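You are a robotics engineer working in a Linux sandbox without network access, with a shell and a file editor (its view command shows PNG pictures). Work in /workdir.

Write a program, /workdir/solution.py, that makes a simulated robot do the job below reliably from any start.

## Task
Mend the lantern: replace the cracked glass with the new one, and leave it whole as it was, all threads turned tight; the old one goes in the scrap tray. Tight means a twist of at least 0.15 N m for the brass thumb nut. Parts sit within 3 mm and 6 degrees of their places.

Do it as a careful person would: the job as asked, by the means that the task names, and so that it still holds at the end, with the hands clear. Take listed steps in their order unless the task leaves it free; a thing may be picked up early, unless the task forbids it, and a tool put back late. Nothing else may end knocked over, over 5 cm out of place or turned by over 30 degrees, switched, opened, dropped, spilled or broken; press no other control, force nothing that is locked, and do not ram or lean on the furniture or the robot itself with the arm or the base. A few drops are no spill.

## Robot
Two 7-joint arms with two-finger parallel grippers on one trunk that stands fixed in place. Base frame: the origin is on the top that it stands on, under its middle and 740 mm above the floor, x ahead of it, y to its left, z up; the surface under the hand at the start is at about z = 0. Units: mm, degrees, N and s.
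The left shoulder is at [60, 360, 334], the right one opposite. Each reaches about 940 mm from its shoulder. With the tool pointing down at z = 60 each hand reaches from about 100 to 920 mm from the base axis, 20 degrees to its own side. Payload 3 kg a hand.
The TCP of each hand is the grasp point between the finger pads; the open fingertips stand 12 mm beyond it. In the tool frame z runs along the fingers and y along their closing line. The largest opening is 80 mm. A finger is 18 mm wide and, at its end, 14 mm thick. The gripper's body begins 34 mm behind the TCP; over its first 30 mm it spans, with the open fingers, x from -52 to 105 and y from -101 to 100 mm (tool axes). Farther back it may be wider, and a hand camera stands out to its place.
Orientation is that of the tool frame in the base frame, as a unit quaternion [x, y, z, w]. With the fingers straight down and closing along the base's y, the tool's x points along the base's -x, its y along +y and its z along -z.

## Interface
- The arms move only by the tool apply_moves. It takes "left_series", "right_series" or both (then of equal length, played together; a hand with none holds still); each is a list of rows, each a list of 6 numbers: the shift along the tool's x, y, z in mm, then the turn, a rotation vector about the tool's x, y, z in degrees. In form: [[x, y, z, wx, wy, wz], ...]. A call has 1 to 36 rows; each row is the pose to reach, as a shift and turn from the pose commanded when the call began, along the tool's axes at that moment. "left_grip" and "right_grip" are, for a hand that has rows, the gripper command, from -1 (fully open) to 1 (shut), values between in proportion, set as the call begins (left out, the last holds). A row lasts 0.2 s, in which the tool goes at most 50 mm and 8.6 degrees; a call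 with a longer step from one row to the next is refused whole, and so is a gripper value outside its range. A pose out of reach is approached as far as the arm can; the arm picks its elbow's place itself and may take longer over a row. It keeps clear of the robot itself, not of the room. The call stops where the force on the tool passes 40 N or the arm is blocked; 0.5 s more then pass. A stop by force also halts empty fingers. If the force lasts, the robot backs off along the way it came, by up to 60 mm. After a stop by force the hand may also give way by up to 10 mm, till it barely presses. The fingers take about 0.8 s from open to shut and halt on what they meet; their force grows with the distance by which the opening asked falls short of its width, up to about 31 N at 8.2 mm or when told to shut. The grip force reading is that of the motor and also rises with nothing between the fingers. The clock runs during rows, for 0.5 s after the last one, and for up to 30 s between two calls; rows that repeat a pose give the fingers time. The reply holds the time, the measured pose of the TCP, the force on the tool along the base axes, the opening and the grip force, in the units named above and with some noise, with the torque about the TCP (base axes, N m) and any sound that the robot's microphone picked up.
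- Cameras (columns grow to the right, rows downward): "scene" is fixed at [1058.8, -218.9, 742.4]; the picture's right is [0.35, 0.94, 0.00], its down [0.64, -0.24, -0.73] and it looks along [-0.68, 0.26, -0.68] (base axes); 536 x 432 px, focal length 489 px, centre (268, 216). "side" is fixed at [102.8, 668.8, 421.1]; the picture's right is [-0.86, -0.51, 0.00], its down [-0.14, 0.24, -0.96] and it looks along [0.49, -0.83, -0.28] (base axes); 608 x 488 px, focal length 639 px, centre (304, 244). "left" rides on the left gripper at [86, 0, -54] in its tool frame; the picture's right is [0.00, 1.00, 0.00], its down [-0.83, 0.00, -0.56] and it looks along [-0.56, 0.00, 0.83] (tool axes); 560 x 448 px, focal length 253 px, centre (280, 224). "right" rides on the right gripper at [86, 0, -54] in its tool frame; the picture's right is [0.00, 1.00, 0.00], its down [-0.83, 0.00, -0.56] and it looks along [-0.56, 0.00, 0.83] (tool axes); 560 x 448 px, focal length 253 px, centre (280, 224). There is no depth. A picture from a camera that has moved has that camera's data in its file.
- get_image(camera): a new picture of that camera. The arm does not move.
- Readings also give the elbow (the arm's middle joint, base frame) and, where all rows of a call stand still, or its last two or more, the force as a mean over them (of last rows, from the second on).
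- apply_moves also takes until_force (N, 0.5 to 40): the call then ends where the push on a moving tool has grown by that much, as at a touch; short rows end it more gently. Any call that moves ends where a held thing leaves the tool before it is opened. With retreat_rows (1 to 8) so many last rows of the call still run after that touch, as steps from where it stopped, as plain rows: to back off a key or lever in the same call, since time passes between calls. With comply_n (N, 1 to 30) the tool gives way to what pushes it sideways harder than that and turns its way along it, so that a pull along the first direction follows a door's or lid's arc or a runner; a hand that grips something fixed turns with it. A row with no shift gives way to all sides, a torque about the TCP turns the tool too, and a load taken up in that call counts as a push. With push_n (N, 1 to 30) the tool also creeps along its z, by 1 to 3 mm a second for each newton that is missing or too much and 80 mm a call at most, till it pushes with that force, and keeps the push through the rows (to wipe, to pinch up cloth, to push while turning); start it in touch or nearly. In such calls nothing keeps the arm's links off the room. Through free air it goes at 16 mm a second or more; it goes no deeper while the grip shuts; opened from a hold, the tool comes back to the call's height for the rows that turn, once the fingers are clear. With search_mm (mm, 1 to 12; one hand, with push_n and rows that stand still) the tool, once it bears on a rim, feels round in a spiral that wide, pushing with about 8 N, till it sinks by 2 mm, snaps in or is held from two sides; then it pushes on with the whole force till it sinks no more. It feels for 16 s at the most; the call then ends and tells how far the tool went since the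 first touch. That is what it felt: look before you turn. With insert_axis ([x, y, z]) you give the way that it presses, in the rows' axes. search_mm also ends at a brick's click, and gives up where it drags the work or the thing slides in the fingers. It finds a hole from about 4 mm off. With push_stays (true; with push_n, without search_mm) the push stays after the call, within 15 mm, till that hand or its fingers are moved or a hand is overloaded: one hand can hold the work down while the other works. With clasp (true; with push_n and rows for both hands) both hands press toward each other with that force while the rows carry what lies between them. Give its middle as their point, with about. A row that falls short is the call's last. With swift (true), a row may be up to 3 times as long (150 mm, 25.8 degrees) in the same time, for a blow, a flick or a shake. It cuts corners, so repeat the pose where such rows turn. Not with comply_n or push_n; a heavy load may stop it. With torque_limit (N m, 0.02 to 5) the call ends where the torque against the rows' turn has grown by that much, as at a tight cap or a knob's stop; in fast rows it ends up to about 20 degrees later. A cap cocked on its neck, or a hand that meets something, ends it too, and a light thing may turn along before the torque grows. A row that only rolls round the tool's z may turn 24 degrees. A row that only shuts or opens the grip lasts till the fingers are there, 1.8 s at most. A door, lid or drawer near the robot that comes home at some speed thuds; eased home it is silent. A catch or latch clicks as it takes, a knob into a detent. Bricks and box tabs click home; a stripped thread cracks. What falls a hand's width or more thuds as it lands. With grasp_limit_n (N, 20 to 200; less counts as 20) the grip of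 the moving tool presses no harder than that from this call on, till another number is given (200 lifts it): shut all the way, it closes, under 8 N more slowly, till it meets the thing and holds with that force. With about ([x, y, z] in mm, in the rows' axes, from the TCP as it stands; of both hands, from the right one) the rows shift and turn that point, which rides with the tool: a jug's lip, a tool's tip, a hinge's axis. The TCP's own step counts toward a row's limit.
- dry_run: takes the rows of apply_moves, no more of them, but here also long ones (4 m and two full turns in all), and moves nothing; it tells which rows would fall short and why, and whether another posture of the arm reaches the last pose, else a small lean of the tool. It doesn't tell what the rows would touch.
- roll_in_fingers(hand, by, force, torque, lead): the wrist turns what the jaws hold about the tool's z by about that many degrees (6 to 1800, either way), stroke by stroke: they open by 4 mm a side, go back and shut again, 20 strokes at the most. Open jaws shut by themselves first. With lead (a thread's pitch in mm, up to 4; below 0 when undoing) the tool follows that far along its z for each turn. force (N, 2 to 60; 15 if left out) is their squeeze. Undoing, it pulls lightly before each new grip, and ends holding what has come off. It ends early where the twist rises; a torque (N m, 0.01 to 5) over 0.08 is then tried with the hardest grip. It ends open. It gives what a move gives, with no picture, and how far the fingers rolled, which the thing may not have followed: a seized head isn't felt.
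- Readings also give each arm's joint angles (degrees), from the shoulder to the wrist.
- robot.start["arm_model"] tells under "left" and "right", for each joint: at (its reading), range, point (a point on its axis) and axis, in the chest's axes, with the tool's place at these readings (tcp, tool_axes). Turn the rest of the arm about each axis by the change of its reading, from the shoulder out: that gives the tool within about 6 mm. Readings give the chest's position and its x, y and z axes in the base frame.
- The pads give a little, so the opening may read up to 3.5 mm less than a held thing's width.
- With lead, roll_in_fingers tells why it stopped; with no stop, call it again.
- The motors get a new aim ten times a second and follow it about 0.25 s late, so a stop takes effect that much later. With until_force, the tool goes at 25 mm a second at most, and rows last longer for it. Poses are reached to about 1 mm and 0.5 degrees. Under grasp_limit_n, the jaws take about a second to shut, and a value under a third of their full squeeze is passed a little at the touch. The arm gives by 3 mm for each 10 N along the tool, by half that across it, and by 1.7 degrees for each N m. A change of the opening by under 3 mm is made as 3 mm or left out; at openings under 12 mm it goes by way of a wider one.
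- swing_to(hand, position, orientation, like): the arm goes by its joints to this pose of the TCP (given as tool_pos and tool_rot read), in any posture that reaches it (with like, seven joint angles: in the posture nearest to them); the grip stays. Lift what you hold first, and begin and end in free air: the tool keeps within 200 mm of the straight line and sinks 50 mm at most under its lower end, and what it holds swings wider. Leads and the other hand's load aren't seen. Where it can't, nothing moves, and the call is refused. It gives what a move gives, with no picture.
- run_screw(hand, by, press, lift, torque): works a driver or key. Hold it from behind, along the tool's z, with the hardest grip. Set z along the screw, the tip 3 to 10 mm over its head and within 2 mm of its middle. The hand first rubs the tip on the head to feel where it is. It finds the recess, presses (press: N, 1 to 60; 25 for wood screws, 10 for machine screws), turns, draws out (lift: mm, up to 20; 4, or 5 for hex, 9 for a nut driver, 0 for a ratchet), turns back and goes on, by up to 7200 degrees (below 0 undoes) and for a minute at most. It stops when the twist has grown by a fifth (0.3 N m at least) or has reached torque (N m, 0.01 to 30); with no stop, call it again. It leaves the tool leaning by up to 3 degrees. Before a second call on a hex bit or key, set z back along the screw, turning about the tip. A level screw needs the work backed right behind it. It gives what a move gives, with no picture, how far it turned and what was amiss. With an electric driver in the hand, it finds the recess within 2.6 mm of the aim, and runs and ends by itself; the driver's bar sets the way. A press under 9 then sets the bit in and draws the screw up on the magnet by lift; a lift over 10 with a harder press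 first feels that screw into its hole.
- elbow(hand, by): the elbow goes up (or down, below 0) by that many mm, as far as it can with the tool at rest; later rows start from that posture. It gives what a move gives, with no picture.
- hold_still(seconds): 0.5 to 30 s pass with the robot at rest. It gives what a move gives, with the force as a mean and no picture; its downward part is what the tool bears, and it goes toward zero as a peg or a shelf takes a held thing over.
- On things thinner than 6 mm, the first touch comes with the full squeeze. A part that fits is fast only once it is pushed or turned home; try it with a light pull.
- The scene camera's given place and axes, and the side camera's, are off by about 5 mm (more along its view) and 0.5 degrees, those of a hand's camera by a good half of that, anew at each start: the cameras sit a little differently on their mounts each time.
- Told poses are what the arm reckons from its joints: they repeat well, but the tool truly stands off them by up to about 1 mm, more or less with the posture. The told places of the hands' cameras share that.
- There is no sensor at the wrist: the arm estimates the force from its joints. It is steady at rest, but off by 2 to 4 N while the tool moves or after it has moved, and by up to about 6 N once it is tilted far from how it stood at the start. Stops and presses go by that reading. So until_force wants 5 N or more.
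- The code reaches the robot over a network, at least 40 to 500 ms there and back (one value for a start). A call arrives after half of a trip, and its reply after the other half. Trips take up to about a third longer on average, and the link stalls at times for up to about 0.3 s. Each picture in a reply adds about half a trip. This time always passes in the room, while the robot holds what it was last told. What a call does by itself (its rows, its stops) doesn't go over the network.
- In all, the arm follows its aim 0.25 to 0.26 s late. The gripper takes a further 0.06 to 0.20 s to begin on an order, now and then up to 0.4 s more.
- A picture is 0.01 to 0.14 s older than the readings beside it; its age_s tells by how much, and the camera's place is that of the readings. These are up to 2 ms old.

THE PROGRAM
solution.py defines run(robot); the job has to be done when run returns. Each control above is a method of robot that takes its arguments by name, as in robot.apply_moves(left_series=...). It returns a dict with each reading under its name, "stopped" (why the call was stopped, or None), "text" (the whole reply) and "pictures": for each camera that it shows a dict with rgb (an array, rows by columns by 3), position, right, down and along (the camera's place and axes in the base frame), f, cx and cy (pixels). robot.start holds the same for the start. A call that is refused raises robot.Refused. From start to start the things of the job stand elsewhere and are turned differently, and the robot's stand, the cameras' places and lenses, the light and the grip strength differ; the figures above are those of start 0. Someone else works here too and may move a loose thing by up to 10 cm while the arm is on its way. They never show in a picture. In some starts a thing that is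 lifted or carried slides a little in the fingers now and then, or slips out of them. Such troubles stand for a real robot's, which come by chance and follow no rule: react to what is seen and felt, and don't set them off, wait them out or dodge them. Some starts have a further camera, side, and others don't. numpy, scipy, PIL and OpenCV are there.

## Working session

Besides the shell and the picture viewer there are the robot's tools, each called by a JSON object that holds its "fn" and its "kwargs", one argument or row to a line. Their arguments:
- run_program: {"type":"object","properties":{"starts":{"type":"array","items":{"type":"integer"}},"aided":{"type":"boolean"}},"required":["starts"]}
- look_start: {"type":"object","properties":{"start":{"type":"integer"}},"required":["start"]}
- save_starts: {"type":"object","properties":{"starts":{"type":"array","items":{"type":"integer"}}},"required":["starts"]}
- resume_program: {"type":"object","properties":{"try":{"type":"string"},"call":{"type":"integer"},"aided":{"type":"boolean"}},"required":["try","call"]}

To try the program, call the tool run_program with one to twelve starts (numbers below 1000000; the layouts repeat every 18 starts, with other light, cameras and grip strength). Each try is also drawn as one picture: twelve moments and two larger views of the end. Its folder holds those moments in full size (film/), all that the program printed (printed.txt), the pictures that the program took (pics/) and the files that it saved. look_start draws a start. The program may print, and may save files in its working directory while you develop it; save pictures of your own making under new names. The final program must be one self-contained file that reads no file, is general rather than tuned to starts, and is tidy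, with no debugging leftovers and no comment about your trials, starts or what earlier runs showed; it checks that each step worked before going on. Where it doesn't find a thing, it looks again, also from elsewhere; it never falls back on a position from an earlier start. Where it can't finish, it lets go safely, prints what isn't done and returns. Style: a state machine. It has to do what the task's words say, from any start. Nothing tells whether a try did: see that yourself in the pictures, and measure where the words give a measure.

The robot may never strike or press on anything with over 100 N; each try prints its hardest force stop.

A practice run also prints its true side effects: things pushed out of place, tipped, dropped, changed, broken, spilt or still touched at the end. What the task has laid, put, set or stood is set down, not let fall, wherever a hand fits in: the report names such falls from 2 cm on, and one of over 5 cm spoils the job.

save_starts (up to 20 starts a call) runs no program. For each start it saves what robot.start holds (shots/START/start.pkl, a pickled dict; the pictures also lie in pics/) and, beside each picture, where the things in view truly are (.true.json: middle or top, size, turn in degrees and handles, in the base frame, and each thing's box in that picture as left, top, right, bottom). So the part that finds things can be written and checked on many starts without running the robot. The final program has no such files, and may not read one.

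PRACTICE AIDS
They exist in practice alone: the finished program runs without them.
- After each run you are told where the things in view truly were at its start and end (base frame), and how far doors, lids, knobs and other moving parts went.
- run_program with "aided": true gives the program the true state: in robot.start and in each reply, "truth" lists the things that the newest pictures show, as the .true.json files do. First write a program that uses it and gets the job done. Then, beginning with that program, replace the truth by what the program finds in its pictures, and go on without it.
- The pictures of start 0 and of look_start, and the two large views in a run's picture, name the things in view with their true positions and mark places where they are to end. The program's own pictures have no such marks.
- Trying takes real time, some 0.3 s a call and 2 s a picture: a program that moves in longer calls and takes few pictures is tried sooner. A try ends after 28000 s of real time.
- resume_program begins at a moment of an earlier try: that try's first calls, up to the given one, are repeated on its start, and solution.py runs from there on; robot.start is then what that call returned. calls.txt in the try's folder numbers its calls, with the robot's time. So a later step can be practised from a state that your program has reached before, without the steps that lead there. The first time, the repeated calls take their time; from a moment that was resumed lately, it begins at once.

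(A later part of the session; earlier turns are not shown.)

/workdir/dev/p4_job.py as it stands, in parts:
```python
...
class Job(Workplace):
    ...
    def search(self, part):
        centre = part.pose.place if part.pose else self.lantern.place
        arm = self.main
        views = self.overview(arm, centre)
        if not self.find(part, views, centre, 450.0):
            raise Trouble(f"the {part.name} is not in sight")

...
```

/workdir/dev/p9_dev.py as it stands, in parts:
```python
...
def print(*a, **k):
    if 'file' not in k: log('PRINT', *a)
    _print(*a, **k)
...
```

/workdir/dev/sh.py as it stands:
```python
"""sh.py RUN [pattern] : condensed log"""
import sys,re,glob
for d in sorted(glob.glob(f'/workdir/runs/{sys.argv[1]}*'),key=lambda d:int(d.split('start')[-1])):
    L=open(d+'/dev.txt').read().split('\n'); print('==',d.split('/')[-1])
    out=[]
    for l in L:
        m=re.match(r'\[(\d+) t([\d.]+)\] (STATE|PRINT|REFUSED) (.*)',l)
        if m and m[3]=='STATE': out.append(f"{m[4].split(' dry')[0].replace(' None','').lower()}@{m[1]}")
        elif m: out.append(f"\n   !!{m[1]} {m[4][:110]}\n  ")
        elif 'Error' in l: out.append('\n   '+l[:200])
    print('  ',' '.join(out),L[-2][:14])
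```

```bash
cd /workdir; python3 dev/sh.py 014 | cut -c1-700
```

```text
== 014_start0
   survey@0 unscrew nut@24 put_aside nut@178 unscrew nut@187 put_aside nut@325 pick_up roof@335 put_aside roof@349 pick_up cracked glass@358 scrap cracked glass@372 pick_up new glass@381 
   !!383 PICK_UP: the right arm finds no way
   pick_up new glass@384 
   !!384 PICK_UP: the right arm finds no way
   pick_up new glass@385 
   !!385 PICK_UP: the right arm finds no way
   pick_up new glass@386 
   !!386 PICK_UP: the right arm finds no way
   pick_up new glass@387 
   !!387 PICK_UP: the right arm finds no way
   pick_up new glass@388 
   !!388 PICK_UP: the right arm finds no way
   
   !!389 Not done.
   [389 t544.6] P
== 014_start1
   survey@0 unscrew nut@24 put_aside nut@165 unscrew nut@175 put_aside nut@314 pick_up roof@323 put_aside roof@336 pick_up cracked glass@345 scrap cracked glass@359 pick_up new glass@368 seat_glass new glass@382 
   !!389 SEAT_GLASS: the glass does not go into its seat
   seat_glass new glass@390 
   !!393 SEAT_GLASS: the lantern is not in sight
   seat_glass new glass@394 
   !!401 SEAT_GLASS: the glass does not go into its seat
   seat_glass new glass@402 
   !!409 SEAT_GLASS: the glass does not go into its seat
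   seat_glass new glass@410 
   !!417 SEAT_GLASS: the glass does not go into its seat
   seat_glass new glass@418 
   !!425 SEAT_GLASS: the glass does not go into its seat
   
   !!426 Not done.
   [426 t623.3] P
== 014_start2
   survey@0 unscrew nut@24 put_aside nut@158 unscrew nut@168 
   !!184 UNSCREW: the fingers missed the nut
   unscrew nut@186 put_aside nut@305 pick_up roof@314 put_aside roof@326 pick_up cracked glass@335 scrap cracked glass@349 pick_up new glass@358 seat_glass new glass@371 pick_up roof@382 seat_roof roof@396 pick_up nut@412 set_nut nut@424 
   !!438 SET_NUT: the nut does not go onto its rod
   set_nut nut@439 tighten nut@453 
   !!594 TIGHTEN: the right arm did not get there: stopped in row 5 (right hand): the held thing left the tool; the com
   tighten nut@596 pick_up nut@623 set_nut nut@637 
   !!649 SET_NUT: the nut does not go onto its rod
   set_nut nut@650 
   !!662 SET_NUT: the nut does not go onto its rod
   set_nut nut@663 
   !!676 SET_NUT: the nut does not go onto its rod
   set_nut nut@677 
   !!690 SET_NUT: the nut does not go onto its rod
   set_nut nut@691 
   !!700 SET_NUT: the nut or its rod is not to be seen
   set_nut nut@701 
   !!710 SET_NUT: the nut or its rod is not to be seen
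   
   !!711 Not done.
   [711 t931.2] P
== 014_start3
   survey@0 unscrew nut@24 put_aside nut@146 unscrew nut@156 put_aside nut@294 pick_up roof@303 put_aside roof@315 pick_up cracked glass@324 scrap cracked glass@338 pick_up new glass@348 seat_glass new glass@360 pick_up roof@371 seat_roof roof@385 pick_up nut@401 set_nut nut@415 tighten nut@431 pick_up nut@692 set_nut nut@704 tighten nut@719 
   !!832 TIGHTEN: the fingers missed the nut
   tighten nut@834 
   !!867 TIGHTEN: the fingers missed the nut
   tighten nut@869 
   !!901 TIGHTEN: the fingers missed the nut
   tighten nut@903 
   !!936 TIGHTEN: the fingers missed the nut
   tighten nut@938 
   !!941 TIGHTEN: the right arm finds no way
   tighten nut@943 
   !!943 TIGHTEN: the right arm finds no way
   
   !!944 Not done.
   [944 t1431.1] 
== 014_start4
   survey@0 unscrew nut@24 put_aside nut@147 unscrew nut@157 put_aside nut@296 pick_up roof@305 put_aside roof@319 pick_up cracked glass@328 scrap cracked glass@342 pick_up new glass@352 seat_glass new glass@366 pick_up roof@376 seat_roof roof@386 pick_up nut@400 set_nut nut@414 tighten nut@430 
   !!660 TIGHTEN: the nut does not get tight
   tighten nut@662 
   !!880 TIGHTEN: the lantern has moved
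   tighten nut@882 
   !!1150 TIGHTEN: the nut does not get tight
   tighten nut@1152 pick_up nut@1230 set_nut nut@1243 tighten nut@1258 
   !!1378 TIGHTEN: the lantern has moved
   tighten nut@1380 inspect@1449 done@1458 
   !!1458 The lantern is mended, and the cracked glass is in the tray.
   [1458 t2048.8]
== 014_start7
   survey@0 
   !!36 SURVEY: the right camera could not be calibrated
   survey@37 
   !!70 SURVEY: the right camera could not be calibrated
   survey@71 
   !!107 SURVEY: the right camera could not be calibrated
   survey@108 
   !!147 SURVEY: the right camera could not be calibrated
   survey@148 
   !!184 SURVEY: the right camera could not be calibrated
   survey@185 
   !!221 SURVEY: the right camera could not be calibrated
   
   !!222 Not done.
   [222 t95.7] PR
```

```bash
cd /workdir; cat > dev/lg.py <<'E'
"""lg.py RUN from to [grep]"""
import sys,re
a,b=int(sys.argv[2]),int(sys.argv[3])
for l in open(f'/workdir/runs/{sys.argv[1]}/dev.txt'):
    m=re.match(r'\[(\d+) ',l)
    if m and a<=int(m[1])<=b and (len(sys.argv)<5 or re.search(sys.argv[4],l)):
        l=re.sub(r'\s+',' ',l); l=re.sub(r"\{'(right|left)_grip': ([-\d.]{1,4})\d*\}",r'G\2',l); l=re.sub(r' t\d+\.\d\]',']',l,1)
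        print(l.replace('; the commanded pose is now the measured one','')[:230])
E
python3 dev/lg.py 014_start3 415 470; echo ...;  python3 dev/lg.py 014_start3 470 692 fit
```

```text
[415] fit NUT [73] [671.4 -25.6 15.3] y58.3 t0.3 d[-0.2 2. -0.5] s1.00 ok thumb nut [631.0, 42.0, 6.0] y-54.0 t0 | thumb nut [671.0, -27.0, 22.0] y23.0 t0 
[415] STATE SET_NUT nut dry 21 real 714 
[417] r 36 [453. -32.9 191.4] y-75.2 tilt0.4 F[-0.3, -1.6, -1.5] Tz0.0 w23.8 g44.1 
[418] r 4 [452.8 -33. 212.9] y-75.0 tilt0.4 F[0.3, -0.3, -1.6] Tz0.03 w23.8 g44.3 
[419] fit LANTERN [74] [491.6 -73.2 0. ] y-224.9 t0.0 d[-0.1 -0.4 0. ] s1.00 ok tern foot [492.0, -72.0, 71.0] y135.0 t0 
[420] r 4 [451.8 -32.9 177.5] y-75.2 tilt0.8 F[-0.9, -0.7, 0.2] Tz0.06 w23.8 g44.0 
[421] r 2 [451.9 -32.7 177.2] y-75.2 tilt0.3 F[-1.5, -0.8, -0.1] Tz0.03 w23.8 g44.0 
[422] r 2 [450.8 -32.4 178.3] y-75.2 tilt0.3 F[-0.3, -1.5, -0.1] Tz0.01 w23.8 g43.3 
[424] r 4 [451. -32.9 178.3] y-10.6 tilt0.6 F[-0.1, -1.1, -0.8] Tz0.07 w23.8 g44.5 
[425] fit ROD_TIP [75, 76] [453. -33.7 0. ] y0.0 t0.0 d[0.4 0.6 0. ] s1.00 ok tern foot [492.0, -72.0, 71.0] y135.0 t0 
[425] fit NUT [76] [451.5 -32.8 163. ] y-10.6 t0.4 d[-1.7 -0.5 0.4] s1.00 ok thumb nut [631.0, 42.0, 6.0] y-54.0 t0 | thumb nut [452.0, -33.0, 169.0] y-46.0 t1 
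[426] r 3 [451.8 -33.4 160.5] y-10.0 tilt0.2 F[-1.6, -0.9, 0.0] Tz0.14 w23.8 g44.0 
[427] r 2 [452.6 -33.5 159.4] y-10.0 tilt0.5 F[-1.2, -0.4, -0.4] Tz0.13 w23.8 g44.1 
[428] r 2 [452.5 -34.7 161. ] y-10.4 tilt0.3 F[-0.7, -1.5, -0.4] Tz0.06 w23.8 g44.0 
[429] r 12 {'until_force': 6.0} [452. -33.7 152.7] y-10.3 tilt0.3 F[-2.0, 0.9, -0.3] Tz0.27 w23.5 g44.6 stopped in row 9 (right hand): the force on the tool changed by as much as was asked; the commanded pose now lies on the row's
[430] r 1 G-0.0 [453. -33.9 152.7] y-10.3 tilt0.3 F[-0.2, -0.4, -0.1] Tz0.19 w43.5 g0.1 
[431] r 6 [452.7 -34.9 209.6] y-10.3 tilt0.3 F[-0.6, -0.9, -0.8] Tz0.03 w43.5 g0.1 
[431] STATE TIGHTEN nut dry 22 real 746 
[433] r 12 G0.05 [453.7 -34.8 216.7] y-75.0 tilt0.3 F[-0.4, -0.4, 0.0] Tz0.07 w37.5 g0.0 
[434] fit LANTERN [77] [491.5 -73.2 0. ] y-225.1 t0.0 d[-0.4 -0.6 0. ] s0.93 ok tern foot [492.0, -72.0, 71.0] y135.0 t0 
[435] r 4 [451.9 -34.1 180.2] y-74.9 tilt0.2 F[-1.2, -0.2, 1.0] Tz0.2 w37.5 g0.1 
[436] r 2 [452.9 -34.7 180.4] y-74.9 tilt0.3 F[-0.6, -0.2, 0.2] Tz0.2 w37.5 g0.1 
[437] r 2 [453.1 -34.2 180. ] y-74.9 tilt0.2 F[-1.1, -0.6, -0.4] Tz0.16 w37.5 g0.1 
[439] r 4 [452.9 -33.8 180.1] y-9.8 tilt0.2 F[0.4, -1.5, -0.2] Tz0.12 w37.5 g0.0 
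[440] fit NUT [78, 79] [452.7 -33.9 137.4] y-225.1 t0.0 d[0. 0.3 0.4] s0.89 ok thumb nut [631.0, 42.0, 6.0] y-54.0 t0 | thumb nut [453.0, -34.0, 143.0] y-45.0 t0 
[441] r 2 [452.1 -34.4 167.3] y-10.1 tilt0.4 F[-0.3, -1.0, 0.4] Tz0.21 w37.5 g0.0 
[442] r 2 [453.6 -34. 168.3] y-10.1 tilt0.2 F[-0.4, -0.8, 0.5] Tz0.18 w37.5 g0.0 
[443] r 2 [453.1 -33.7 168.2] y-9.8 tilt0.3 F[-0.4, -0.7, -0.2] Tz0.21 w37.5 g0.1 
[444] r 6 {'until_force': 7.0} [452.3 -33.4 152.1] y-9.8 tilt0.3 F[-0.8, -0.7, 0.2] Tz0.16 w37.5 g0.1 
[445] r 1 {'grasp_limit_n': 27.0} [452.3 -33.5 152.1] y-9.8 tilt0.3 F[-0.9, -0.8, 0.2] Tz0.18 w37.5 g0.1 
[446] r 5 G1.0 [452.7 -33.2 151.9] y-74.8 tilt0.2 F[0.6, 1.5, 2.5] Tz0.16 w23.8 g25.1 
[447] r 5 G0.19 [452.2 -33.7 151.8] y-9.2 tilt0.2 F[-0.3, -0.7, -0.8] Tz0.07 w31.9 g0.1 
[448] r 5 G1.0 [452.7 -33.2 151.7] y-74.9 tilt0.3 F[-1.0, -0.4, 0.7] Tz0.05 w23.8 g25.0 
[449] r 5 G0.19 [452.5 -33.7 151.8] y-9.3 tilt0.3 F[-0.5, -0.8, -0.2] Tz0.04 w31.9 g0.1 
[450] r 5 G1.0 [452.8 -33.6 151.6] y-74.8 tilt0.2 F[0.3, -0.6, -0.4] Tz0.13 w22.7 g25.3 
[451] r 5 G0.19 [453.2 -33.8 152.3] y-9.2 tilt0.3 F[-0.8, -0.9, 0.6] Tz0.16 w32.7 g0.0 
[452] r 5 G1.0 [453.1 -33.9 152. ] y-74.9 tilt0.2 F[-0.7, -1.5, 2.9] Tz0.21 w24.3 g25.0 
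[453] r 5 G0.19 [452.1 -33.2 152.3] y-9.2 tilt0.2 F[-0.3, -1.0, -0.2] Tz0.04 w32.1 g0.1 
[454] r 5 G1.0 [452.5 -33. 152. ] y-74.9 tilt0.1 F[1.5, 3.0, -0.3] Tz0.17 w22.7 g23.4 
[455] r 1 G0.19 [452.6 -33.1 151.9] y-75.0 tilt0.2 F[0.4, -1.0, -0.5] Tz0.18 w32.7 g0.1 
[457] r 4 [452.7 -34.2 151.5] y-9.4 tilt0.1 F[-0.4, -0.7, -0.4] Tz0.26 w32.7 g0.0 
[458] fit NUT [80, 81] [452.4 -33.4 136.7] y-225.1 t0.0 d[-0.2 0.5 -0.3] s0.88 ok thumb nut [631.0, 42.0, 6.0] y-54.0 t0 | thumb nut [453.0, -33.0, 143.0] y-9.0 t0 
[459] r 2 [452. -32.9 151.4] y-10.1 tilt0.1 F[0.4, -1.1, -0.7] Tz0.25 w32.7 g0.0 
[460] r 2 [453.1 -33.1 152.3] y-10.1 tilt0.1 F[-0.7, -1.3, -0.5] Tz0.16 w32.7 g0.0 
[461] r 2 [451.8 -33.6 151.1] y-10.1 tilt0.0 F[-0.9, -1.5, -0.5] Tz0.16 w32.7 g0.0 
[462] r 5 G1.0 [452.2 -32.9 151.2] y-75.0 tilt0.1 F[2.3, 1.9, -0.4] Tz0.05 w24.3 g25.4 
[463] r 5 G0.19 [451.9 -34. 151.4] y-9.8 tilt0.0 F[0.0, -1.2, -0.1] Tz0.15 w32.1 g0.0 
[464] r 5 G1.0 [452.4 -33.5 151.2] y-75.0 tilt0.2 F[0.2, -0.5, 0.0] Tz0.03 w22.7 g24.2 
[465] r 5 G0.19 [451.8 -34.2 151. ] y-9.8 tilt0.2 F[-0.8, -2.2, 0.5] Tz0.13 w32.7 g0.1 
[466] r 5 G1.0 [452.4 -33.1 150.8] y-74.9 tilt0.3 F[1.9, 1.8, 0.6] Tz0.16 w24.3 g25.3 
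[467] r 5 G0.19 [452. -33.1 151.3] y-9.6 tilt0.4 F[-0.5, -1.2, 0.6] Tz0.2 w32.1 g0.1 
[468] r 5 G1.0 [452.5 -33.1 151. ] y-75.3 tilt0.2 F[0.3, 3.9, -0.3] Tz0.07 w22.7 g23.6 
[469] r 5 G0.19 [451.4 -33.9 150.9] y-9.6 tilt0.2 F[-0.1, -0.9, 0.6] Tz0.06 w32.7 g0.0 
[470] r 5 G1.0 [452. -33.1 150.7] y-75.0 tilt0.2 F[0.9, 1.6, -0.7] Tz0.16 w24.3 g25.4 
...
[474] fit NUT [82, 83] [451.9 -33.8 135.7] y-225.1 t0.0 d[-0.6 -0.4 -1. ] s0.88 ok thumb nut [631.0, 42.0, 6.0] y-54.0 t0 | thumb nut [452.0, -34.0, 142.0] y16.0 t0 
[489] fit NUT [84, 85] [451.9 -33.8 134.6] y-225.1 t0.0 d[-0. 0. -1.1] s0.88 ok thumb nut [631.0, 42.0, 6.0] y-54.0 t0 | thumb nut [452.0, -34.0, 141.0] y36.0 t0 
[505] fit NUT [86, 87] [451.5 -33.7 133.8] y-225.1 t0.0 d[-0.4 0.1 -0.7] s0.90 ok thumb nut [631.0, 42.0, 6.0] y-54.0 t0 | thumb nut [452.0, -34.0, 140.0] y61.0 t0 
[521] fit NUT [88, 89] [450.9 -33.8 132.8] y-225.1 t0.0 d[-0.6 -0.2 -1.1] s0.90 ok thumb nut [631.0, 42.0, 6.0] y-54.0 t0 | thumb nut [451.0, -34.0, 139.0] y81.0 t0 
[537] fit NUT [90, 91] [450.4 -34.3 131.8] y-225.1 t0.0 d[-0.4 -0.5 -1. ] s0.88 ok thumb nut [631.0, 42.0, 6.0] y-54.0 t0 | thumb nut [450.0, -34.0, 138.0] y107.0 t0 
[553] fit NUT [92, 93] [450.3 -34.1 131.4] y-225.1 t0.0 d[-0.1 0.2 -0.4] s0.92 ok thumb nut [631.0, 42.0, 6.0] y-54.0 t0 | thumb nut [450.0, -34.0, 137.0] y-63.0 t0 
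[569] fit NUT [94, 95] [449.8 -34.2 131.4] y-225.1 t0.0 d[-0.5 -0.1 -0. ] s0.90 ok thumb nut [631.0, 42.0, 6.0] y-54.0 t0 | thumb nut [450.0, -34.0, 137.0] y-65.0 t0 
[585] fit NUT [96, 97] [449.8 -34.1 131.3] y-225.1 t0.0 d[-0. 0.1 -0.1] s0.89 ok thumb nut [631.0, 42.0, 6.0] y-54.0 t0 | thumb nut [450.0, -34.0, 137.0] y-66.0 t0 
[601] fit NUT [98, 99] [449.7 -34.2 131.4] y-225.1 t0.0 d[-0.1 -0.1 0.1] s0.89 ok thumb nut [631.0, 42.0, 6.0] y-54.0 t0 | thumb nut [450.0, -34.0, 137.0] y-66.0 t0 
[617] fit NUT [100, 101] [449.4 -34.4 131.4] y-225.1 t0.0 d[-0.2 -0.2 0. ] s0.91 ok thumb nut [631.0, 42.0, 6.0] y-54.0 t0 | thumb nut [449.0, -34.0, 137.0] y-67.0 t0 
[632] fit NUT [102, 103] [449.6 -33.2 131.4] y-225.1 t0.0 d[ 0.2 1.1 -0. ] s0.89 ok thumb nut [631.0, 42.0, 6.0] y-54.0 t0 | thumb nut [449.0, -33.0, 137.0] y-68.0 t0 
[646] fit NUT [104, 105] [449.6 -32.7 131.5] y-225.1 t0.0 d[-0. 0.5 0.1] s0.88 ok thumb nut [631.0, 42.0, 6.0] y-54.0 t0 | thumb nut [450.0, -33.0, 137.0] y-69.0 t0 
[662] fit NUT [106, 107] [449.4 -32.3 131.4] y-225.1 t0.0 d[-0.2 0.4 -0. ] s0.85 ok thumb nut [631.0, 42.0, 6.0] y-54.0 t0 | thumb nut [449.0, -32.0, 137.0] y-69.0 t0 
[678] fit NUT [108, 109] [449.8 -31.4 131.5] y-225.1 t0.0 d[0.4 0.9 0.1] s0.83 ok thumb nut [631.0, 42.0, 6.0] y-54.0 t0 | thumb nut [450.0, -31.0, 137.0] y-70.0 t0 
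[688] fit NUT [110, 111] [449.4 -31.6 131.5] y-225.1 t0.0 d[-0.3 -0.2 0. ] s0.86 ok thumb nut [631.0, 42.0, 6.0] y-54.0 t0 | thumb nut [450.0, -32.0, 137.0] y-71.0 t0 /workdir/dev/lg.py:7: DeprecationWarning: 'count' is passed as positional argument
  l=re.sub(r'\s+',' ',l); l=re.sub(r"\{'(right|left)_grip': ([-\d.]{1,4})\d*\}",r'G\2',l); l=re.sub(r' t\d+\.\d\]',']',l,1)
/workdir/dev/lg.py:7: DeprecationWarning: 'count' is passed as positional argument
  l=re.sub(r'\s+',' ',l); l=re.sub(r"\{'(right|left)_grip': ([-\d.]{1,4})\d*\}",r'G\2',l); l=re.sub(r' t\d+\.\d\]',']',l,1)
```

```bash
cd /workdir; sed -i "s/\]',l,1)/]',l,count=1)/" dev/lg.py; python3 dev/lg.py 014_start3 522 692 "G1.0" | cut -d' ' -f1,5- | head -52; echo;  python3 dev/lg.py 014_start3 810 870 "G1.0|fit|PRINT"
```

```text
[810] fit NUT [131, 132] [ 518.8 -120. 133.1] y-230.5 t0.0 d[ 0.6 -1. -0.4] s0.97 ok thumb nut [519.0, -119.0, 139.0] y-62.0 t0 | thumb nut [452.0, -32.0, 137.0] y-73.0 t0 
[824] fit NUT [133, 134] [ 518.4 -119.7 132.2] y-230.5 t0.0 d[-0.4 0.2 -0.9] s1.00 ok thumb nut [519.0, -119.0, 138.0] y28.0 t0 | thumb nut [452.0, -32.0, 137.0] y-73.0 t0 
[832] PRINT TIGHTEN: the fingers missed the nut 
[837] fit LANTERN [135] [492.2 -74.2 0. ] y-259.0 t0.0 d[8.8 3.2 0. ] s0.12 BAD tern foot [500.0, -60.0, 71.0] y76.0 t0 
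[837] fit LANTERN [135] [499.3 -59.8 0. ] y76.5 t0.0 d[5.9 7.5 0. ] s0.90 ok tern foot [500.0, -60.0, 71.0] y76.0 t0 
[837] fit LANTERN [135] [499.3 -59.8 0. ] y76.5 t0.0 d[5.9 7.5 0. ] s0.90 ok tern foot [500.0, -60.0, 71.0] y76.0 t0 
[837] fit LANTERN [135] [499.5 -59.1 0. ] y-267.4 t0.0 d[6.1 8.2 0. ] s0.15 BAD tern foot [500.0, -60.0, 71.0] y76.0 t0 
[837] fit LANTERN [135] [499.5 -59.2 0. ] y-267.6 t0.0 d[6.1 8.1 0. ] s0.10 BAD tern foot [500.0, -60.0, 71.0] y76.0 t0 
[837] fit LANTERN [135] [499.5 -58.6 0. ] y-249.7 t0.0 d[6. 8.8 0. ] s0.00 BAD tern foot [500.0, -60.0, 71.0] y76.0 t0 
[837] fit LANTERN [135] [499.5 -58.7 0. ] y-240.3 t0.0 d[6.1 8.7 0. ] s0.00 BAD tern foot [500.0, -60.0, 71.0] y76.0 t0 
[837] fit LANTERN [135] [499.4 -58.6 0. ] y-229.3 t0.0 d[6. 8.8 0. ] s0.00 BAD tern foot [500.0, -60.0, 71.0] y76.0 t0 
[837] fit LANTERN [135] [499.5 -58.7 0. ] y-228.4 t0.0 d[6.1 8.6 0. ] s0.00 BAD tern foot [500.0, -60.0, 71.0] y76.0 t0 
[837] fit LANTERN [135] [499.4 -58.6 0. ] y-231.0 t0.0 d[6. 8.7 0. ] s0.00 BAD tern foot [500.0, -60.0, 71.0] y76.0 t0 
[837] fit LANTERN [135] [499.4 -58.6 0. ] y-221.2 t0.0 d[6. 8.7 0. ] s0.00 BAD tern foot [500.0, -60.0, 71.0] y76.0 t0 
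[837] fit LANTERN [135] [499.5 -58.9 0. ] y-207.2 t0.0 d[6. 8.4 0. ] s0.00 BAD tern foot [500.0, -60.0, 71.0] y76.0 t0 
[837] fit LANTERN [135] [499.4 -58.7 0. ] y-199.8 t0.0 d[6. 8.6 0. ] s0.00 BAD tern foot [500.0, -60.0, 71.0] y76.0 t0 
[837] fit LANTERN [135] [499.4 -59.2 0. ] y-177.2 t0.0 d[6. 8.1 0. ] s0.02 BAD tern foot [500.0, -60.0, 71.0] y76.0 t0 
[837] fit LANTERN [135] [499.4 -59.3 0. ] y-170.3 t0.0 d[6. 8. 0.] s0.04 BAD tern foot [500.0, -60.0, 71.0] y76.0 t0 
[837] fit LANTERN [135] [499.5 -59.3 0. ] y-168.7 t0.0 d[6. 8. 0.] s0.04 BAD tern foot [500.0, -60.0, 71.0] y76.0 t0 
[845] fit NUT [136, 137] [ 486.4 -113.2 132.1] y76.5 t0.0 d[-0.1 0.1 -0.1] s1.00 ok thumb nut [487.0, -113.0, 138.0] y-65.0 t0 | thumb nut [513.0, -6.0, 137.0] y-124.0 t0 
[861] fit NUT [138, 139] [ 485.7 -111.1 131.5] y76.5 t0.0 d[-0.7 2.2 -0.6] s0.88 ok thumb nut [486.0, -111.0, 137.0] y48.0 t0 | thumb nut [537.0, -13.0, 137.0] y-138.0 t0 
[867] PRINT TIGHTEN: the fingers missed the nut 
```

```bash
cd /workdir; python3 dev/lg.py 014_start3 522 692 "grip': 1.0" | cut -d' ' -f1,5- | head -42; echo;  python3 dev/lg.py 014_start3 720 834 "grip': 1.0|fit|PRINT" | cut -c1-150
```

```text
[525] [451. -33.4 148.3] y-75.0 tilt0.2 F[1.1, 3.2, -0.1] Tz0.15 w24.3 g25.7 
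[527] [450.8 -34. 148.4] y-75.0 tilt0.2 F[-1.0, -1.8, 2.8] Tz0.15 w22.7 g25.3 
[529] [450.7 -33.8 147.9] y-74.7 tilt0.2 F[-0.9, -1.3, 0.0] Tz0.13 w24.3 g25.6 
[531] [450.9 -33.9 148.1] y-75.0 tilt0.2 F[-1.2, -0.6, 0.1] Tz0.12 w22.7 g22.8 
[533] [450.7 -34.3 148.2] y-74.9 tilt0.0 F[-0.9, -1.1, 0.2] Tz0.18 w24.3 g25.4 
[541] [450.6 -33.9 146.6] y-75.3 tilt0.3 F[1.3, -3.1, 3.3] Tz0.17 w22.7 g26.1 
[543] [450.4 -33.4 145.9] y-75.0 tilt0.5 F[1.8, 3.5, -0.4] Tz0.24 w24.3 g24.3 
[545] [450.2 -33.5 146.4] y-75.2 tilt0.4 F[-1.4, -1.3, 0.8] Tz-0.01 w23.5 g25.2 
[547] [450.7 -34.3 146. ] y-74.9 tilt0.6 F[1.3, 0.2, -0.4] Tz0.19 w23.8 g24.9 
[549] [450.7 -34. 145.9] y-75.0 tilt0.3 F[0.2, -2.3, 0.0] Tz0.01 w23.8 g25.0 
[557] [450.5 -34.6 145.7] y-75.1 tilt0.2 F[0.8, -0.5, 0.2] Tz0.2 w23.8 g25.2 
[559] [450.7 -34.2 145.6] y-75.5 tilt0.4 F[1.0, 1.0, -1.1] Tz-0.02 w24.0 g25.2 
[561] [450.6 -34.4 145.7] y-75.5 tilt0.5 F[0.8, 2.1, 0.6] Tz0.1 w24.0 g24.8 
[563] [450.2 -34.6 145.6] y-75.0 tilt0.3 F[-0.3, -1.3, 0.8] Tz0.22 w23.8 g25.6 
[565] [450. -34.1 145.8] y-75.5 tilt0.2 F[0.4, -0.1, 0.3] Tz-0.01 w24.0 g24.7 
[573] [450.5 -34.3 145.9] y-75.2 tilt0.3 F[0.3, -1.2, -0.1] Tz0.02 w24.0 g25.6 
[575] [450.4 -34.7 146.1] y-75.2 tilt0.3 F[-1.2, -2.3, -0.1] Tz0.17 w24.0 g25.7 
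[577] [450.4 -34.9 146.2] y-75.3 tilt0.3 F[0.1, -0.6, 0.6] Tz-0.07 w24.0 g24.3 
[579] [450. -34.9 146. ] y-75.1 tilt0.3 F[-1.0, -4.0, 0.5] Tz0.15 w24.0 g23.8 
[581] [450.2 -34.3 146.3] y-75.2 tilt0.2 F[-1.0, 0.0, -0.3] Tz0.08 w24.0 g24.4 
[589] [449.9 -34.1 146.3] y-75.0 tilt0.0 F[2.0, -1.3, -0.6] Tz0.24 w24.0 g25.9 
[591] [449.9 -34.2 146.3] y-75.0 tilt0.2 F[0.0, -0.3, 1.5] Tz0.2 w24.0 g23.4 
[593] [449.8 -34.1 146. ] y-75.1 tilt0.2 F[0.5, -0.7, -0.6] Tz0.18 w24.0 g26.2 
[595] [449.8 -34. 145.9] y-75.0 tilt0.1 F[2.7, 0.1, 0.7] Tz0.16 w24.0 g24.0 
[597] [449.6 -34. 145.9] y-74.8 tilt0.2 F[-0.9, 0.5, -0.8] Tz0.17 w24.0 g25.7 
[605] [449.7 -34.6 146.5] y-75.0 tilt0.2 F[-0.9, -0.7, -0.4] Tz0.08 w24.0 g24.9 
[607] [449.7 -34.4 146.5] y-74.8 tilt0.2 F[-1.0, -0.4, 0.0] Tz0.01 w24.0 g23.9 
[609] [449.6 -35. 146.5] y-75.0 tilt0.2 F[0.3, -2.1, 0.4] Tz0.02 w24.0 g23.7 
[611] [449.9 -34.6 146.4] y-75.0 tilt0.2 F[1.2, 0.8, 0.6] Tz0.18 w24.0 g26.0 
[613] [449.6 -34.7 146.4] y-74.9 tilt0.2 F[-0.4, -1.9, -0.9] Tz0.2 w24.0 g24.0 
[620] [449.8 -34.4 146.1] y-75.0 tilt0.1 F[2.4, -1.1, 0.4] Tz0.07 w24.0 g24.1 
[622] [449.7 -34.5 145.8] y-75.2 tilt0.2 F[0.4, -0.5, -0.8] Tz0.21 w24.0 g26.3 
[624] [449.7 -34.2 145.9] y-75.2 tilt0.2 F[-0.3, 0.1, -0.6] Tz0.12 w24.0 g26.7 
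[626] [449.3 -33.5 145.9] y-75.0 tilt0.2 F[0.2, -1.3, 0.5] Tz0.01 w24.0 g23.6 
[628] [449.7 -33.6 146.1] y-75.0 tilt0.2 F[0.3, -1.6, -1.0] Tz0.12 w24.0 g22.8 
[634] [449.6 -33.4 146. ] y-75.0 tilt0.2 F[-1.3, -0.9, -0.1] Tz0.08 w24.0 g26.2 
[636] [449.7 -33.3 145.7] y-75.0 tilt0.2 F[0.0, -0.3, 0.7] Tz0.08 w24.0 g24.8 
[638] [449.9 -33. 145.6] y-75.2 tilt0.3 F[0.9, -0.2, 0.2] Tz0.17 w24.0 g23.2 
[640] [450.2 -33.2 145.7] y-75.5 tilt0.1 F[1.3, -0.8, 0.4] Tz0.12 w24.0 g24.5 
[642] [450. -32.9 145.9] y-75.1 tilt0.2 F[-1.3, 0.7, -0.2] Tz0.07 w24.0 g23.1 
[650] [450. -32.6 146.5] y-74.8 tilt0.3 F[2.3, 2.1, 0.2] Tz0.2 w24.0 g23.5 
[652] [450.1 -32.3 146.3] y-74.6 tilt0.3 F[-0.9, -0.2, 0.4] Tz-0.01 w24.0 g23.7 

[722] fit LANTERN [118] [484.1 -73.9 0. ] y-230.5 t0.0 d[-0.5 0.3 0. ] s0.92 ok tern foot [485.0, -74.0, 71.0] y130.0 t0 
[726] fit NUT [119, 120] [ 519.1 -116.5 137.2] y-230.5 t0.0 d[-0.1 -0.2 0.2] s1.00 ok thumb nut [520.0, -116.0, 143.0] y122.0 t0 | thumb nut [450.0, -
[732] r 5 G1.0 [ 519.6 -115.6 150.8] y-265.5 tilt0.0 F[1.2, 2.7, -0.6] Tz0.0 w24.3 g24.5 
[734] r 5 G1.0 [ 519.9 -116.2 151.1] y-265.7 tilt0.2 F[2.3, -1.3, 0.4] Tz0.14 w22.7 g25.9 
[736] r 5 G1.0 [ 519.7 -115.8 151.1] y-265.4 tilt0.1 F[1.7, 2.5, -1.1] Tz0.07 w24.3 g25.4 
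[738] r 5 G1.0 [ 519.9 -115.9 151.8] y-265.5 tilt0.2 F[0.3, -0.6, 1.8] Tz0.0 w22.7 g25.6 
[742] fit NUT [121, 122] [ 519.3 -116.9 136.8] y-230.5 t0.0 d[ 0.3 -0.4 -0.2] s0.96 ok thumb nut [520.0, -117.0, 143.0] y-153.0 t0 | thumb nut [450.0,
[744] r 5 G1.0 [ 519.8 -116.8 151.5] y-265.7 tilt0.4 F[1.4, 2.8, 1.1] Tz0.11 w24.3 g25.4 
[746] r 5 G1.0 [ 519.4 -116.5 151.4] y-265.5 tilt0.3 F[3.3, 2.2, 0.1] Tz0.07 w22.7 g23.1 
[748] r 5 G1.0 [ 519.4 -116.9 151.3] y-265.4 tilt0.1 F[0.3, -0.7, 0.4] Tz0.13 w24.3 g25.4 
[750] r 5 G1.0 [ 519.4 -116.7 151.2] y-265.4 tilt0.4 F[1.8, 3.1, 0.0] Tz0.06 w22.7 g26.5 
[754] fit NUT [123, 124] [ 519.1 -117.7 136. ] y-230.5 t0.0 d[-0.2 -0.8 -0.8] s0.96 ok thumb nut [519.0, -117.0, 142.0] y-62.0 t0 | thumb nut [450.0, 
[758] r 5 G1.0 [ 519.7 -117. 150.7] y-265.5 tilt0.3 F[-0.7, -1.2, 0.4] Tz0.02 w24.3 g25.7 
[760] r 5 G1.0 [ 519.5 -117.3 150.4] y-265.4 tilt0.2 F[0.4, -0.7, -0.4] Tz0.17 w22.7 g23.9 
[762] r 5 G1.0 [ 519.5 -117.4 150.5] y-265.4 tilt0.3 F[0.7, -0.8, -0.2] Tz0.08 w24.3 g24.9 
[764] r 5 G1.0 [ 519.6 -117.6 150.8] y-265.7 tilt0.3 F[-1.3, -1.1, 1.8] Tz0.09 w22.7 g23.9 
[768] fit NUT [125, 126] [ 519. -117.9 135.2] y-230.5 t0.0 d[-0.1 -0.2 -0.9] s0.95 ok thumb nut [520.0, -118.0, 141.0] y28.0 t0 | thumb nut [450.0, -3
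[772] r 5 G1.0 [ 519.3 -117. 149.9] y-265.2 tilt0.2 F[4.0, 1.7, 0.1] Tz0.11 w24.3 g25.7 
[774] r 5 G1.0 [ 519.4 -117.6 149.8] y-265.2 tilt0.1 F[2.8, 2.4, -0.6] Tz0.22 w22.7 g25.1 
[776] r 5 G1.0 [ 519.1 -117.7 149.8] y-265.2 tilt0.0 F[2.8, 0.6, 0.3] Tz0.09 w24.3 g25.1 
[778] r 5 G1.0 [ 518.9 -118. 149.7] y-265.4 tilt0.1 F[2.9, 0.6, 1.0] Tz0.09 w22.7 g25.8 
[782] fit NUT [127, 128] [ 518.4 -119.1 134.5] y-230.5 t0.0 d[-0.6 -1.2 -0.6] s0.97 ok thumb nut [519.0, -119.0, 140.0] y118.0 t0 | thumb nut [451.0, 
[786] r 5 G1.0 [ 519.1 -119.1 150. ] y-265.5 tilt0.2 F[-1.6, -1.6, 2.9] Tz-0.07 w24.3 g24.2 
[788] r 5 G1.0 [ 519.1 -119.3 149.7] y-265.4 tilt0.2 F[0.3, -0.9, 3.5] Tz0.08 w22.7 g23.6 
[790] r 5 G1.0 [ 519.1 -119. 149.4] y-265.4 tilt0.2 F[-0.6, -1.5, -0.2] Tz0.19 w24.3 g25.1 
[792] r 5 G1.0 [ 519.1 -119. 149. ] y-265.2 tilt0.3 F[0.0, -1.8, -0.4] Tz0.07 w22.7 g25.9 
[796] fit NUT [129, 130] [ 518.2 -119. 133.6] y-230.5 t0.0 d[-0.3 0.1 -1. ] s0.97 ok thumb nut [519.0, -119.0, 140.0] y-153.0 t0 | thumb nut [451.0, -
[800] r 5 G1.0 [ 518.8 -118.6 148.8] y-265.7 tilt0.3 F[2.4, 3.2, -0.3] Tz0.07 w24.3 g25.9 
[802] r 5 G1.0 [ 518.9 -118.7 148.6] y-265.4 tilt0.2 F[4.7, 0.5, 0.6] Tz0.05 w22.7 g23.1 
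[804] r 5 G1.0 [ 518.9 -118.4 149.1] y-265.4 tilt0.3 F[1.4, 1.2, 1.9] Tz0.14 w24.3 g25.5 
[806] r 5 G1.0 [ 519.1 -118.7 148.5] y-265.4 tilt0.1 F[3.5, -1.1, -0.1] Tz0.12 w22.7 g25.3 
[810] fit NUT [131, 132] [ 518.8 -120. 133.1] y-230.5 t0.0 d[ 0.6 -1. -0.4] s0.97 ok thumb nut [519.0, -119.0, 139.0] y-62.0 t0 | thumb nut [452.0, -3
[814] r 5 G1.0 [ 519.3 -119.8 148.5] y-265.2 tilt0.4 F[0.1, 0.0, 0.0] Tz0.08 w24.3 g25.3 
[816] r 5 G1.0 [ 519.4 -119.4 148.2] y-265.4 tilt0.3 F[-0.5, -1.3, 0.5] Tz0.09 w22.7 g23.7 
[818] r 5 G1.0 [ 519.4 -119.8 148.5] y-265.2 tilt0.4 F[0.0, -0.3, 0.6] Tz0.14 w24.3 g25.8 
[820] r 5 G1.0 [ 519.4 -119.6 148.2] y-265.2 tilt0.5 F[0.9, -0.3, -0.7] Tz0.07 w22.7 g22.9 
[824] fit NUT [133, 134] [ 518.4 -119.7 132.2] y-230.5 t0.0 d[-0.4 0.2 -0.9] s1.00 ok thumb nut [519.0, -119.0, 138.0] y28.0 t0 | thumb nut [452.0, -3
[828] r 5 G1.0 [ 518.4 -119.6 147.3] y-265.7 tilt0.3 F[-1.5, -3.4, 2.6] Tz0.11 w24.0 g25.0 
[830] r 5 G1.0 [ 518.5 -118.7 146.7] y-265.0 tilt0.8 F[-2.7, 0.7, -0.1] Tz0.26 w22.7 g25.4 
[832] r 5 G1.0 [ 519.5 -120.4 147.3] y-265.5 tilt0.3 F[2.2, -2.0, 0.8] Tz0.12 w0.0 g34.2 
[832] PRINT TIGHTEN: the fingers missed the nut 
```

```bash
cd /workdir; ls runs/014_start3 | head -20; sed -n '1,3p;715,723p;820,826p' runs/014_start3/calls.txt | cut -c1-160; grep -n -i "weigh\|21" dev/e[1-9].py | head -10
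```

```text
calls.txt
dev.txt
film
film.png
pics
printed.txt
snaps.pkl
solution.py
views.pkl
1 0.1 s get_image
2 0.4 s get_image
3 0.8 s get_image
715 1089.1 s apply_moves
716 1090.2 s apply_moves
717 1092.4 s apply_moves
718 1093.4 s apply_moves
719 1095.3 s apply_moves
720 1095.5 s dry_run
721 1098.6 s apply_moves
722 1098.8 s get_image
723 1100.5 s apply_moves
820 1250.5 s apply_moves
821 1251.6 s apply_moves
822 1251.8 s get_image
823 1253.4 s apply_moves
824 1253.6 s get_image
825 1254.8 s apply_moves
826 1255.9 s apply_moves
```

```bash
cd /workdir; python3 dev/lg.py 014_start2 424 453 | cut -c1-210; echo; python3 dev/lg.py 014_start2 560 650 "grip': 1.0|fit|PRINT|until" | cut -c1-190
```

```text
[424] fit NUT [76] [638.9 9.8 15.9] y-252.2 t0.7 d[ 0.5 0.4 -0.1] s1.00 ok thumb nut [603.0, 52.0, 6.0] y91.0 t0 | thumb nut [638.0, 10.0, 22.0] y-125.0 t0 
[424] STATE SET_NUT nut dry 23 real 689 
[426] r 36 [388.5 -66. 211.4] y-22.3 tilt0.2 F[1.6, -0.1, -0.5] Tz0.07 w22.4 g40.0 
[427] r 1 [388.5 -66. 211.4] y-22.3 tilt0.2 F[1.6, -0.1, -0.5] Tz0.08 w22.4 g41.5 
[428] fit LANTERN [77] [442.2 -53.8 0. ] y-167.4 t0.0 d[ 0.2 -0. 0. ] s0.97 ok tern foot [440.0, -54.0, 71.0] y-167.0 t0 
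[429] r 4 [388. -66.2 176.6] y-22.8 tilt1.0 F[2.1, 1.6, 0.5] Tz-0.01 w22.4 g40.9 
[430] r 2 [388.3 -65. 177.4] y-22.8 tilt1.1 F[2.6, 1.6, 0.2] Tz0.02 w22.4 g40.8 
[431] r 2 [389.3 -65. 177.3] y-22.8 tilt1.1 F[1.7, 0.5, -0.2] Tz0.02 w22.4 g40.7 
[433] r 4 [389.3 -65. 176.5] y47.5 tilt0.7 F[1.4, 0.7, 1.5] Tz-0.02 w22.4 g41.5 
[434] fit ROD_TIP [78, 79] [387.8 -65.5 0. ] y0.0 t0.0 d[-0.7 0.3 0. ] s0.90 ok tern foot [440.0, -54.0, 71.0] y-167.0 t0 
[434] fit NUT [79] [389.8 -65.2 161.8] y47.5 t0.9 d[0. 0.1 0.2] s1.00 ok thumb nut [603.0, 52.0, 6.0] y91.0 t0 | thumb nut [389.0, -65.0, 168.0] y162.0 t1 
[435] r 3 [386.9 -65.6 160.2] y47.4 tilt1.0 F[2.9, 1.9, 1.2] Tz0.06 w22.4 g41.1 
[436] r 2 [386.8 -65.7 160.2] y47.4 tilt0.8 F[2.9, 2.0, 1.2] Tz0.07 w22.4 g40.4 
[437] r 2 [387.7 -66.2 158.8] y47.4 tilt0.6 F[1.1, 0.0, 0.6] Tz0.01 w22.4 g41.2 
[438] r 11 {'until_force': 6.0} [387.9 -65.2 154.7] y47.4 tilt0.6 F[1.1, 0.8, 2.4] Tz0.05 w22.4 g40.8 stopped in row 6 (right hand): the force on the tool changed by as much as was asked; the commanded pose now
[438] PRINT SET_NUT: the nut does not go onto its rod 
[439] r 3 {'until_force': 15.0} [387.6 -65.4 168.3] y47.4 tilt0.6 F[1.6, 1.2, 0.4] Tz-0.07 w22.4 g40.9 
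[439] STATE SET_NUT nut dry 24 real 716 
[441] r 15 [387.3 -65.5 212.1] y-22.8 tilt0.2 F[2.2, 1.1, -1.1] Tz-0.05 w22.4 g41.0 
[442] fit LANTERN [80] [442.3 -53.6 0. ] y-167.4 t0.0 d[ 0.8 -0.1 0. ] s0.81 ok tern foot [440.0, -54.0, 71.0] y-167.0 t0 
[443] r 4 [388.5 -65.2 177. ] y-22.3 tilt0.5 F[1.5, 0.3, 1.4] Tz0.12 w22.4 g40.4 
[444] r 2 [388.3 -65.2 176.7] y-22.3 tilt1.0 F[1.4, 2.0, 1.9] Tz0.09 w22.4 g40.7 
[446] r 4 [388.7 -65.1 176.1] y47.2 tilt1.2 F[1.0, 0.3, 0.4] Tz0.08 w22.4 g40.8 
[447] fit ROD_TIP [81, 82] [387.7 -65.7 0. ] y0.0 t0.0 d[-0.8 -0.1 0. ] s0.85 ok tern foot [440.0, -54.0, 71.0] y-167.0 t0 
[447] fit NUT [82] [389.2 -65.4 161.6] y47.2 t1.2 d[-0.1 -0.1 0.2] s1.00 ok thumb nut [603.0, 52.0, 6.0] y91.0 t0 | thumb nut [388.0, -65.0, 168.0] y161.0 t1 
[448] r 3 [387.2 -66. 160.2] y47.6 tilt0.8 F[1.9, 0.5, 0.7] Tz0.03 w22.4 g40.6 
[449] r 2 [387.3 -65. 159. ] y47.6 tilt0.8 F[2.2, 1.1, 1.2] Tz0.01 w22.4 g41.2 
[450] r 2 [387.2 -66. 160.1] y47.8 tilt1.2 F[2.4, 2.1, 0.7] Tz-0.04 w22.4 g41.1 
[451] r 12 {'until_force': 6.0} [386.8 -66.5 152.1] y47.6 tilt1.1 F[-0.4, -0.5, 2.0] Tz0.04 w22.4 g40.8 stopped in row 8 (right hand): the force on the tool changed by as much as was asked; the commanded pose n
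[452] r 1 G-0.0 [387. -66.3 152.2] y47.6 tilt1.1 F[1.2, 0.9, 1.3] Tz0.05 w43.5 g0.0 
[453] r 6 [387.1 -66.3 209.3] y47.6 tilt1.1 F[2.2, 2.5, 0.3] Tz-0.03 w43.5 g0.1 
[453] STATE TIGHTEN nut dry 25 real 741 

[561] fit NUT [98, 99] [388.5 -68.5 132.1] y-167.5 t0.0 d[ 0.2 -0.2 -0.7] s0.96 ok thumb nut [603.0, 52.0, 6.0] y91.0 t0 | thumb nut [388.0, -69.0, 138.0] y64.0 t0 
[565] r 5 G1.0 [389.1 -68.8 147. ] y-22.5 tilt0.1 F[1.8, 1.9, 0.7] Tz-0.16 w22.8 g22.8 
[567] r 5 G1.0 [388.9 -69.1 147.5] y-22.6 tilt0.3 F[1.5, -3.4, 3.3] Tz0.08 w24.1 g23.8 
[569] r 5 G1.0 [388.9 -69.1 146.8] y-22.7 tilt0.3 F[2.1, -2.9, 1.5] Tz0.03 w22.8 g21.7 
[571] r 5 G1.0 [388.7 -68.7 146.9] y-22.3 tilt0.1 F[1.1, 1.0, -0.8] Tz0.16 w24.1 g24.5 
[575] fit NUT [100, 101] [389.1 -68.5 131.4] y-167.5 t0.0 d[ 0.6 0. -0.7] s0.92 ok thumb nut [603.0, 52.0, 6.0] y91.0 t0 | thumb nut [388.0, -69.0, 137.0] y158.0 t0 
[578] r 5 G1.0 [389.1 -67.7 146.3] y-23.0 tilt0.6 F[2.0, 4.0, 0.8] Tz-0.08 w22.8 g21.9 
[580] r 5 G1.0 [389.5 -67.8 146.1] y-23.0 tilt0.5 F[0.7, 4.8, -0.1] Tz-0.16 w23.1 g19.1 
[582] r 5 G1.0 [389.2 -68.6 146. ] y-23.1 tilt0.1 F[-0.2, 2.4, 1.1] Tz-0.19 w23.1 g19.7 
[584] r 5 G1.0 [389.7 -68.5 146. ] y-23.0 tilt0.3 F[2.6, 5.0, -0.4] Tz-0.05 w23.1 g23.0 
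[588] fit NUT [102, 103] [390.1 -67.9 131.2] y-167.5 t0.0 d[ 1.1 0.5 -0.2] s0.94 ok thumb nut [603.0, 52.0, 6.0] y91.0 t0 | thumb nut [389.0, -68.0, 137.0] y131.0 t0 
[592] r 5 G1.0 [391.6 -64.7 145.3] y-21.6 tilt0.4 F[3.7, 3.8, 2.6] Tz0.17 w24.1 g23.6 
[594] r 5 G1.0 [390.2 -64.9 144.4] y1.8 tilt0.2 F[1.1, 0.6, 1.6] Tz-0.03 w0.3 g0.6 stopped in row 5 (right hand): the held thing left the tool 
[594] PRINT TIGHTEN: the right arm did not get there: stopped in row 5 (right hand): the held thing left the tool 
[596] r 5 {'until_force': 15.0} [390.4 -64.8 167.8] y1.8 tilt0.1 F[2.9, 2.9, -0.5] Tz0.02 w10.2 g0.1 
[599] fit LANTERN [104] [450.8 -62.3 0. ] y-171.0 t0.0 d[ 6.9 -6.3 0. ] s0.14 BAD tern foot [459.0, -86.0, 71.0] y151.0 t0 
[599] fit LANTERN [104] [460.3 -86.1 0. ] y-209.3 t0.0 d[6.4 4.9 0. ] s1.00 ok tern foot [459.0, -86.0, 71.0] y151.0 t0 
[599] fit LANTERN [104] [460.8 -86.4 0. ] y-193.3 t0.0 d[7. 4.6 0. ] s0.10 BAD tern foot [459.0, -86.0, 71.0] y151.0 t0 
[599] fit LANTERN [104] [460.8 -86.4 0. ] y-193.2 t0.0 d[7. 4.6 0. ] s0.10 BAD tern foot [459.0, -86.0, 71.0] y151.0 t0 
[599] fit LANTERN [104] [460.6 -86.4 0. ] y-185.0 t0.0 d[6.8 4.6 0. ] s0.07 BAD tern foot [459.0, -86.0, 71.0] y151.0 t0 
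[599] fit LANTERN [104] [460.6 -86.4 0. ] y-184.4 t0.0 d[6.8 4.5 0. ] s0.07 BAD tern foot [459.0, -86.0, 71.0] y151.0 t0 
[599] fit LANTERN [104] [460.7 -86.4 0. ] y-181.7 t0.0 d[6.8 4.6 0. ] s0.06 BAD tern foot [459.0, -86.0, 71.0] y151.0 t0 
[599] fit LANTERN [104] [460.6 -86.4 0. ] y-176.1 t0.0 d[6.8 4.5 0. ] s0.09 BAD tern foot [459.0, -86.0, 71.0] y151.0 t0 
[599] fit LANTERN [104] [460.6 -86.4 0. ] y-175.9 t0.0 d[6.8 4.5 0. ] s0.11 BAD tern foot [459.0, -86.0, 71.0] y151.0 t0 
[599] fit LANTERN [104] [460.7 -86.5 0. ] y-175.9 t0.0 d[6.9 4.5 0. ] s0.11 BAD tern foot [459.0, -86.0, 71.0] y151.0 t0 
[599] fit LANTERN [104] [461.1 -86.5 0. ] y-154.2 t0.0 d[7.2 4.5 0. ] s0.00 BAD tern foot [459.0, -86.0, 71.0] y151.0 t0 
[599] fit LANTERN [104] [460.6 -86.5 0. ] y-135.9 t0.0 d[6.8 4.5 0. ] s0.04 BAD tern foot [459.0, -86.0, 71.0] y151.0 t0 
[599] fit LANTERN [104] [460.6 -86.5 0. ] y-134.9 t0.0 d[6.8 4.5 0. ] s0.08 BAD tern foot [459.0, -86.0, 71.0] y151.0 t0 
[599] fit LANTERN [104] [460.7 -86.5 0. ] y-135.3 t0.0 d[6.8 4.5 0. ] s0.04 BAD tern foot [459.0, -86.0, 71.0] y151.0 t0 
[599] fit LANTERN [104] [460.7 -86.5 0. ] y-134.4 t0.0 d[6.9 4.5 0. ] s0.08 BAD tern foot [459.0, -86.0, 71.0] y151.0 t0 
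[599] fit LANTERN [104] [460.7 -86.4 0. ] y-134.2 t0.0 d[6.9 4.5 0. ] s0.04 BAD tern foot [459.0, -86.0, 71.0] y151.0 t0 
[607] fit NUT [105, 106] [412.1 -59.2 131.2] y-209.3 t0.0 d[-0.2 0. -0. ] s0.99 ok thumb nut [603.0, 52.0, 6.0] y91.0 t0 | thumb nut [411.0, -59.0, 137.0] y103.0 t0 
[611] r 6 {'until_force': 7.0} [412.7 -58.7 146.3] y5.8 tilt0.2 F[2.0, 1.6, 0.4] Tz0.0 w38.1 g0.0 
[613] r 5 G1.0 [412.7 -59. 146.4] y-63.8 tilt0.4 F[0.4, 0.0, 1.3] Tz0.32 w23.5 g22.1 
[615] r 5 G1.0 [412.6 -58.4 146.3] y-63.6 tilt0.3 F[1.7, 1.9, 1.2] Tz0.33 w23.5 g25.6 
[619] fit NUT [107, 108] [412.9 -58. 131.3] y-209.3 t0.0 d[0.8 1.2 0.2] s0.96 ok thumb nut [603.0, 52.0, 6.0] y91.0 t0 | thumb nut [412.0, -58.0, 137.0] y102.0 t0 
[626] fit NUT [109] [603.8 51.7 0. ] y-247.7 t0.0 d[-0.1 0. 0. ] s1.00 ok thumb nut [603.0, 52.0, 6.0] y91.0 t0 | thumb nut [412.0, -58.0, 137.0] y102.0 t0 
[630] r 4 {'until_force': 7.0} [603.3 51.5 14. ] y21.9 tilt0.3 F[2.0, 0.5, 2.3] Tz0.06 w44.5 g0.1 
[631] fit NUT [110] [603.9 52. 0. ] y-247.7 t0.0 d[0. 0.3 0. ] s1.00 ok thumb nut [603.0, 52.0, 6.0] y91.0 t0 | thumb nut [412.0, -58.0, 137.0] y102.0 t0 
[635] r 1 G1.0 [603.3 51.4 15.2] y22.4 tilt0.3 F[2.7, 0.4, 1.2] Tz0.04 w22.8 g23.8 
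[636] r 4 {'until_force': 12.0} [603.4 52.3 31.5] y22.4 tilt0.3 F[2.0, 2.1, -1.0] Tz-0.01 w22.8 g24.1 
[637] fit NUT [111] [603.9 52.7 16.4] y22.4 t0.5 d[-0. -0.3 0.1] s1.00 ok thumb nut [603.0, 53.0, 22.0] y91.0 t0 | thumb nut [412.0, -58.0, 137.0] y102.0 t0 
[640] fit LANTERN [112] [460.3 -86.2 0. ] y-210.7 t0.0 d[-0.5 -1.3 0. ] s0.94 ok tern foot [459.0, -86.0, 71.0] y149.0 t0 
[645] fit ROD_TIP [113, 114] [ 507.3 -114. 0. ] y0.0 t0.0 d[-0.3 0.2 0. ] s1.00 ok tern foot [459.0, -86.0, 71.0] y149.0 t0 
[645] fit NUT [114] [ 511. -115.1 161. ] y-174.5 t1.1 d[ 3. 0.6 -1.4] s0.61 ok thumb nut [508.0, -116.0, 166.0] y-107.0 t1 | thumb nut [412.0, -58.0, 137.0] y102.0 t0 
[649] r 11 {'until_force': 6.0} [ 505.2 -115. 158.9] y-174.0 tilt1.2 F[0.5, 1.4, 0.0] Tz-0.01 w22.8 g23.9 stopped in row 4 (right hand): the force on the tool changed by as much as was asked
[649] PRINT SET_NUT: the nut does not go onto its rod 
[650] r 3 {'until_force': 15.0} [ 504.9 -115.1 169.1] y-174.0 tilt1.2 F[1.2, 0.7, 0.1] Tz-0.04 w22.8 g24.0 
```

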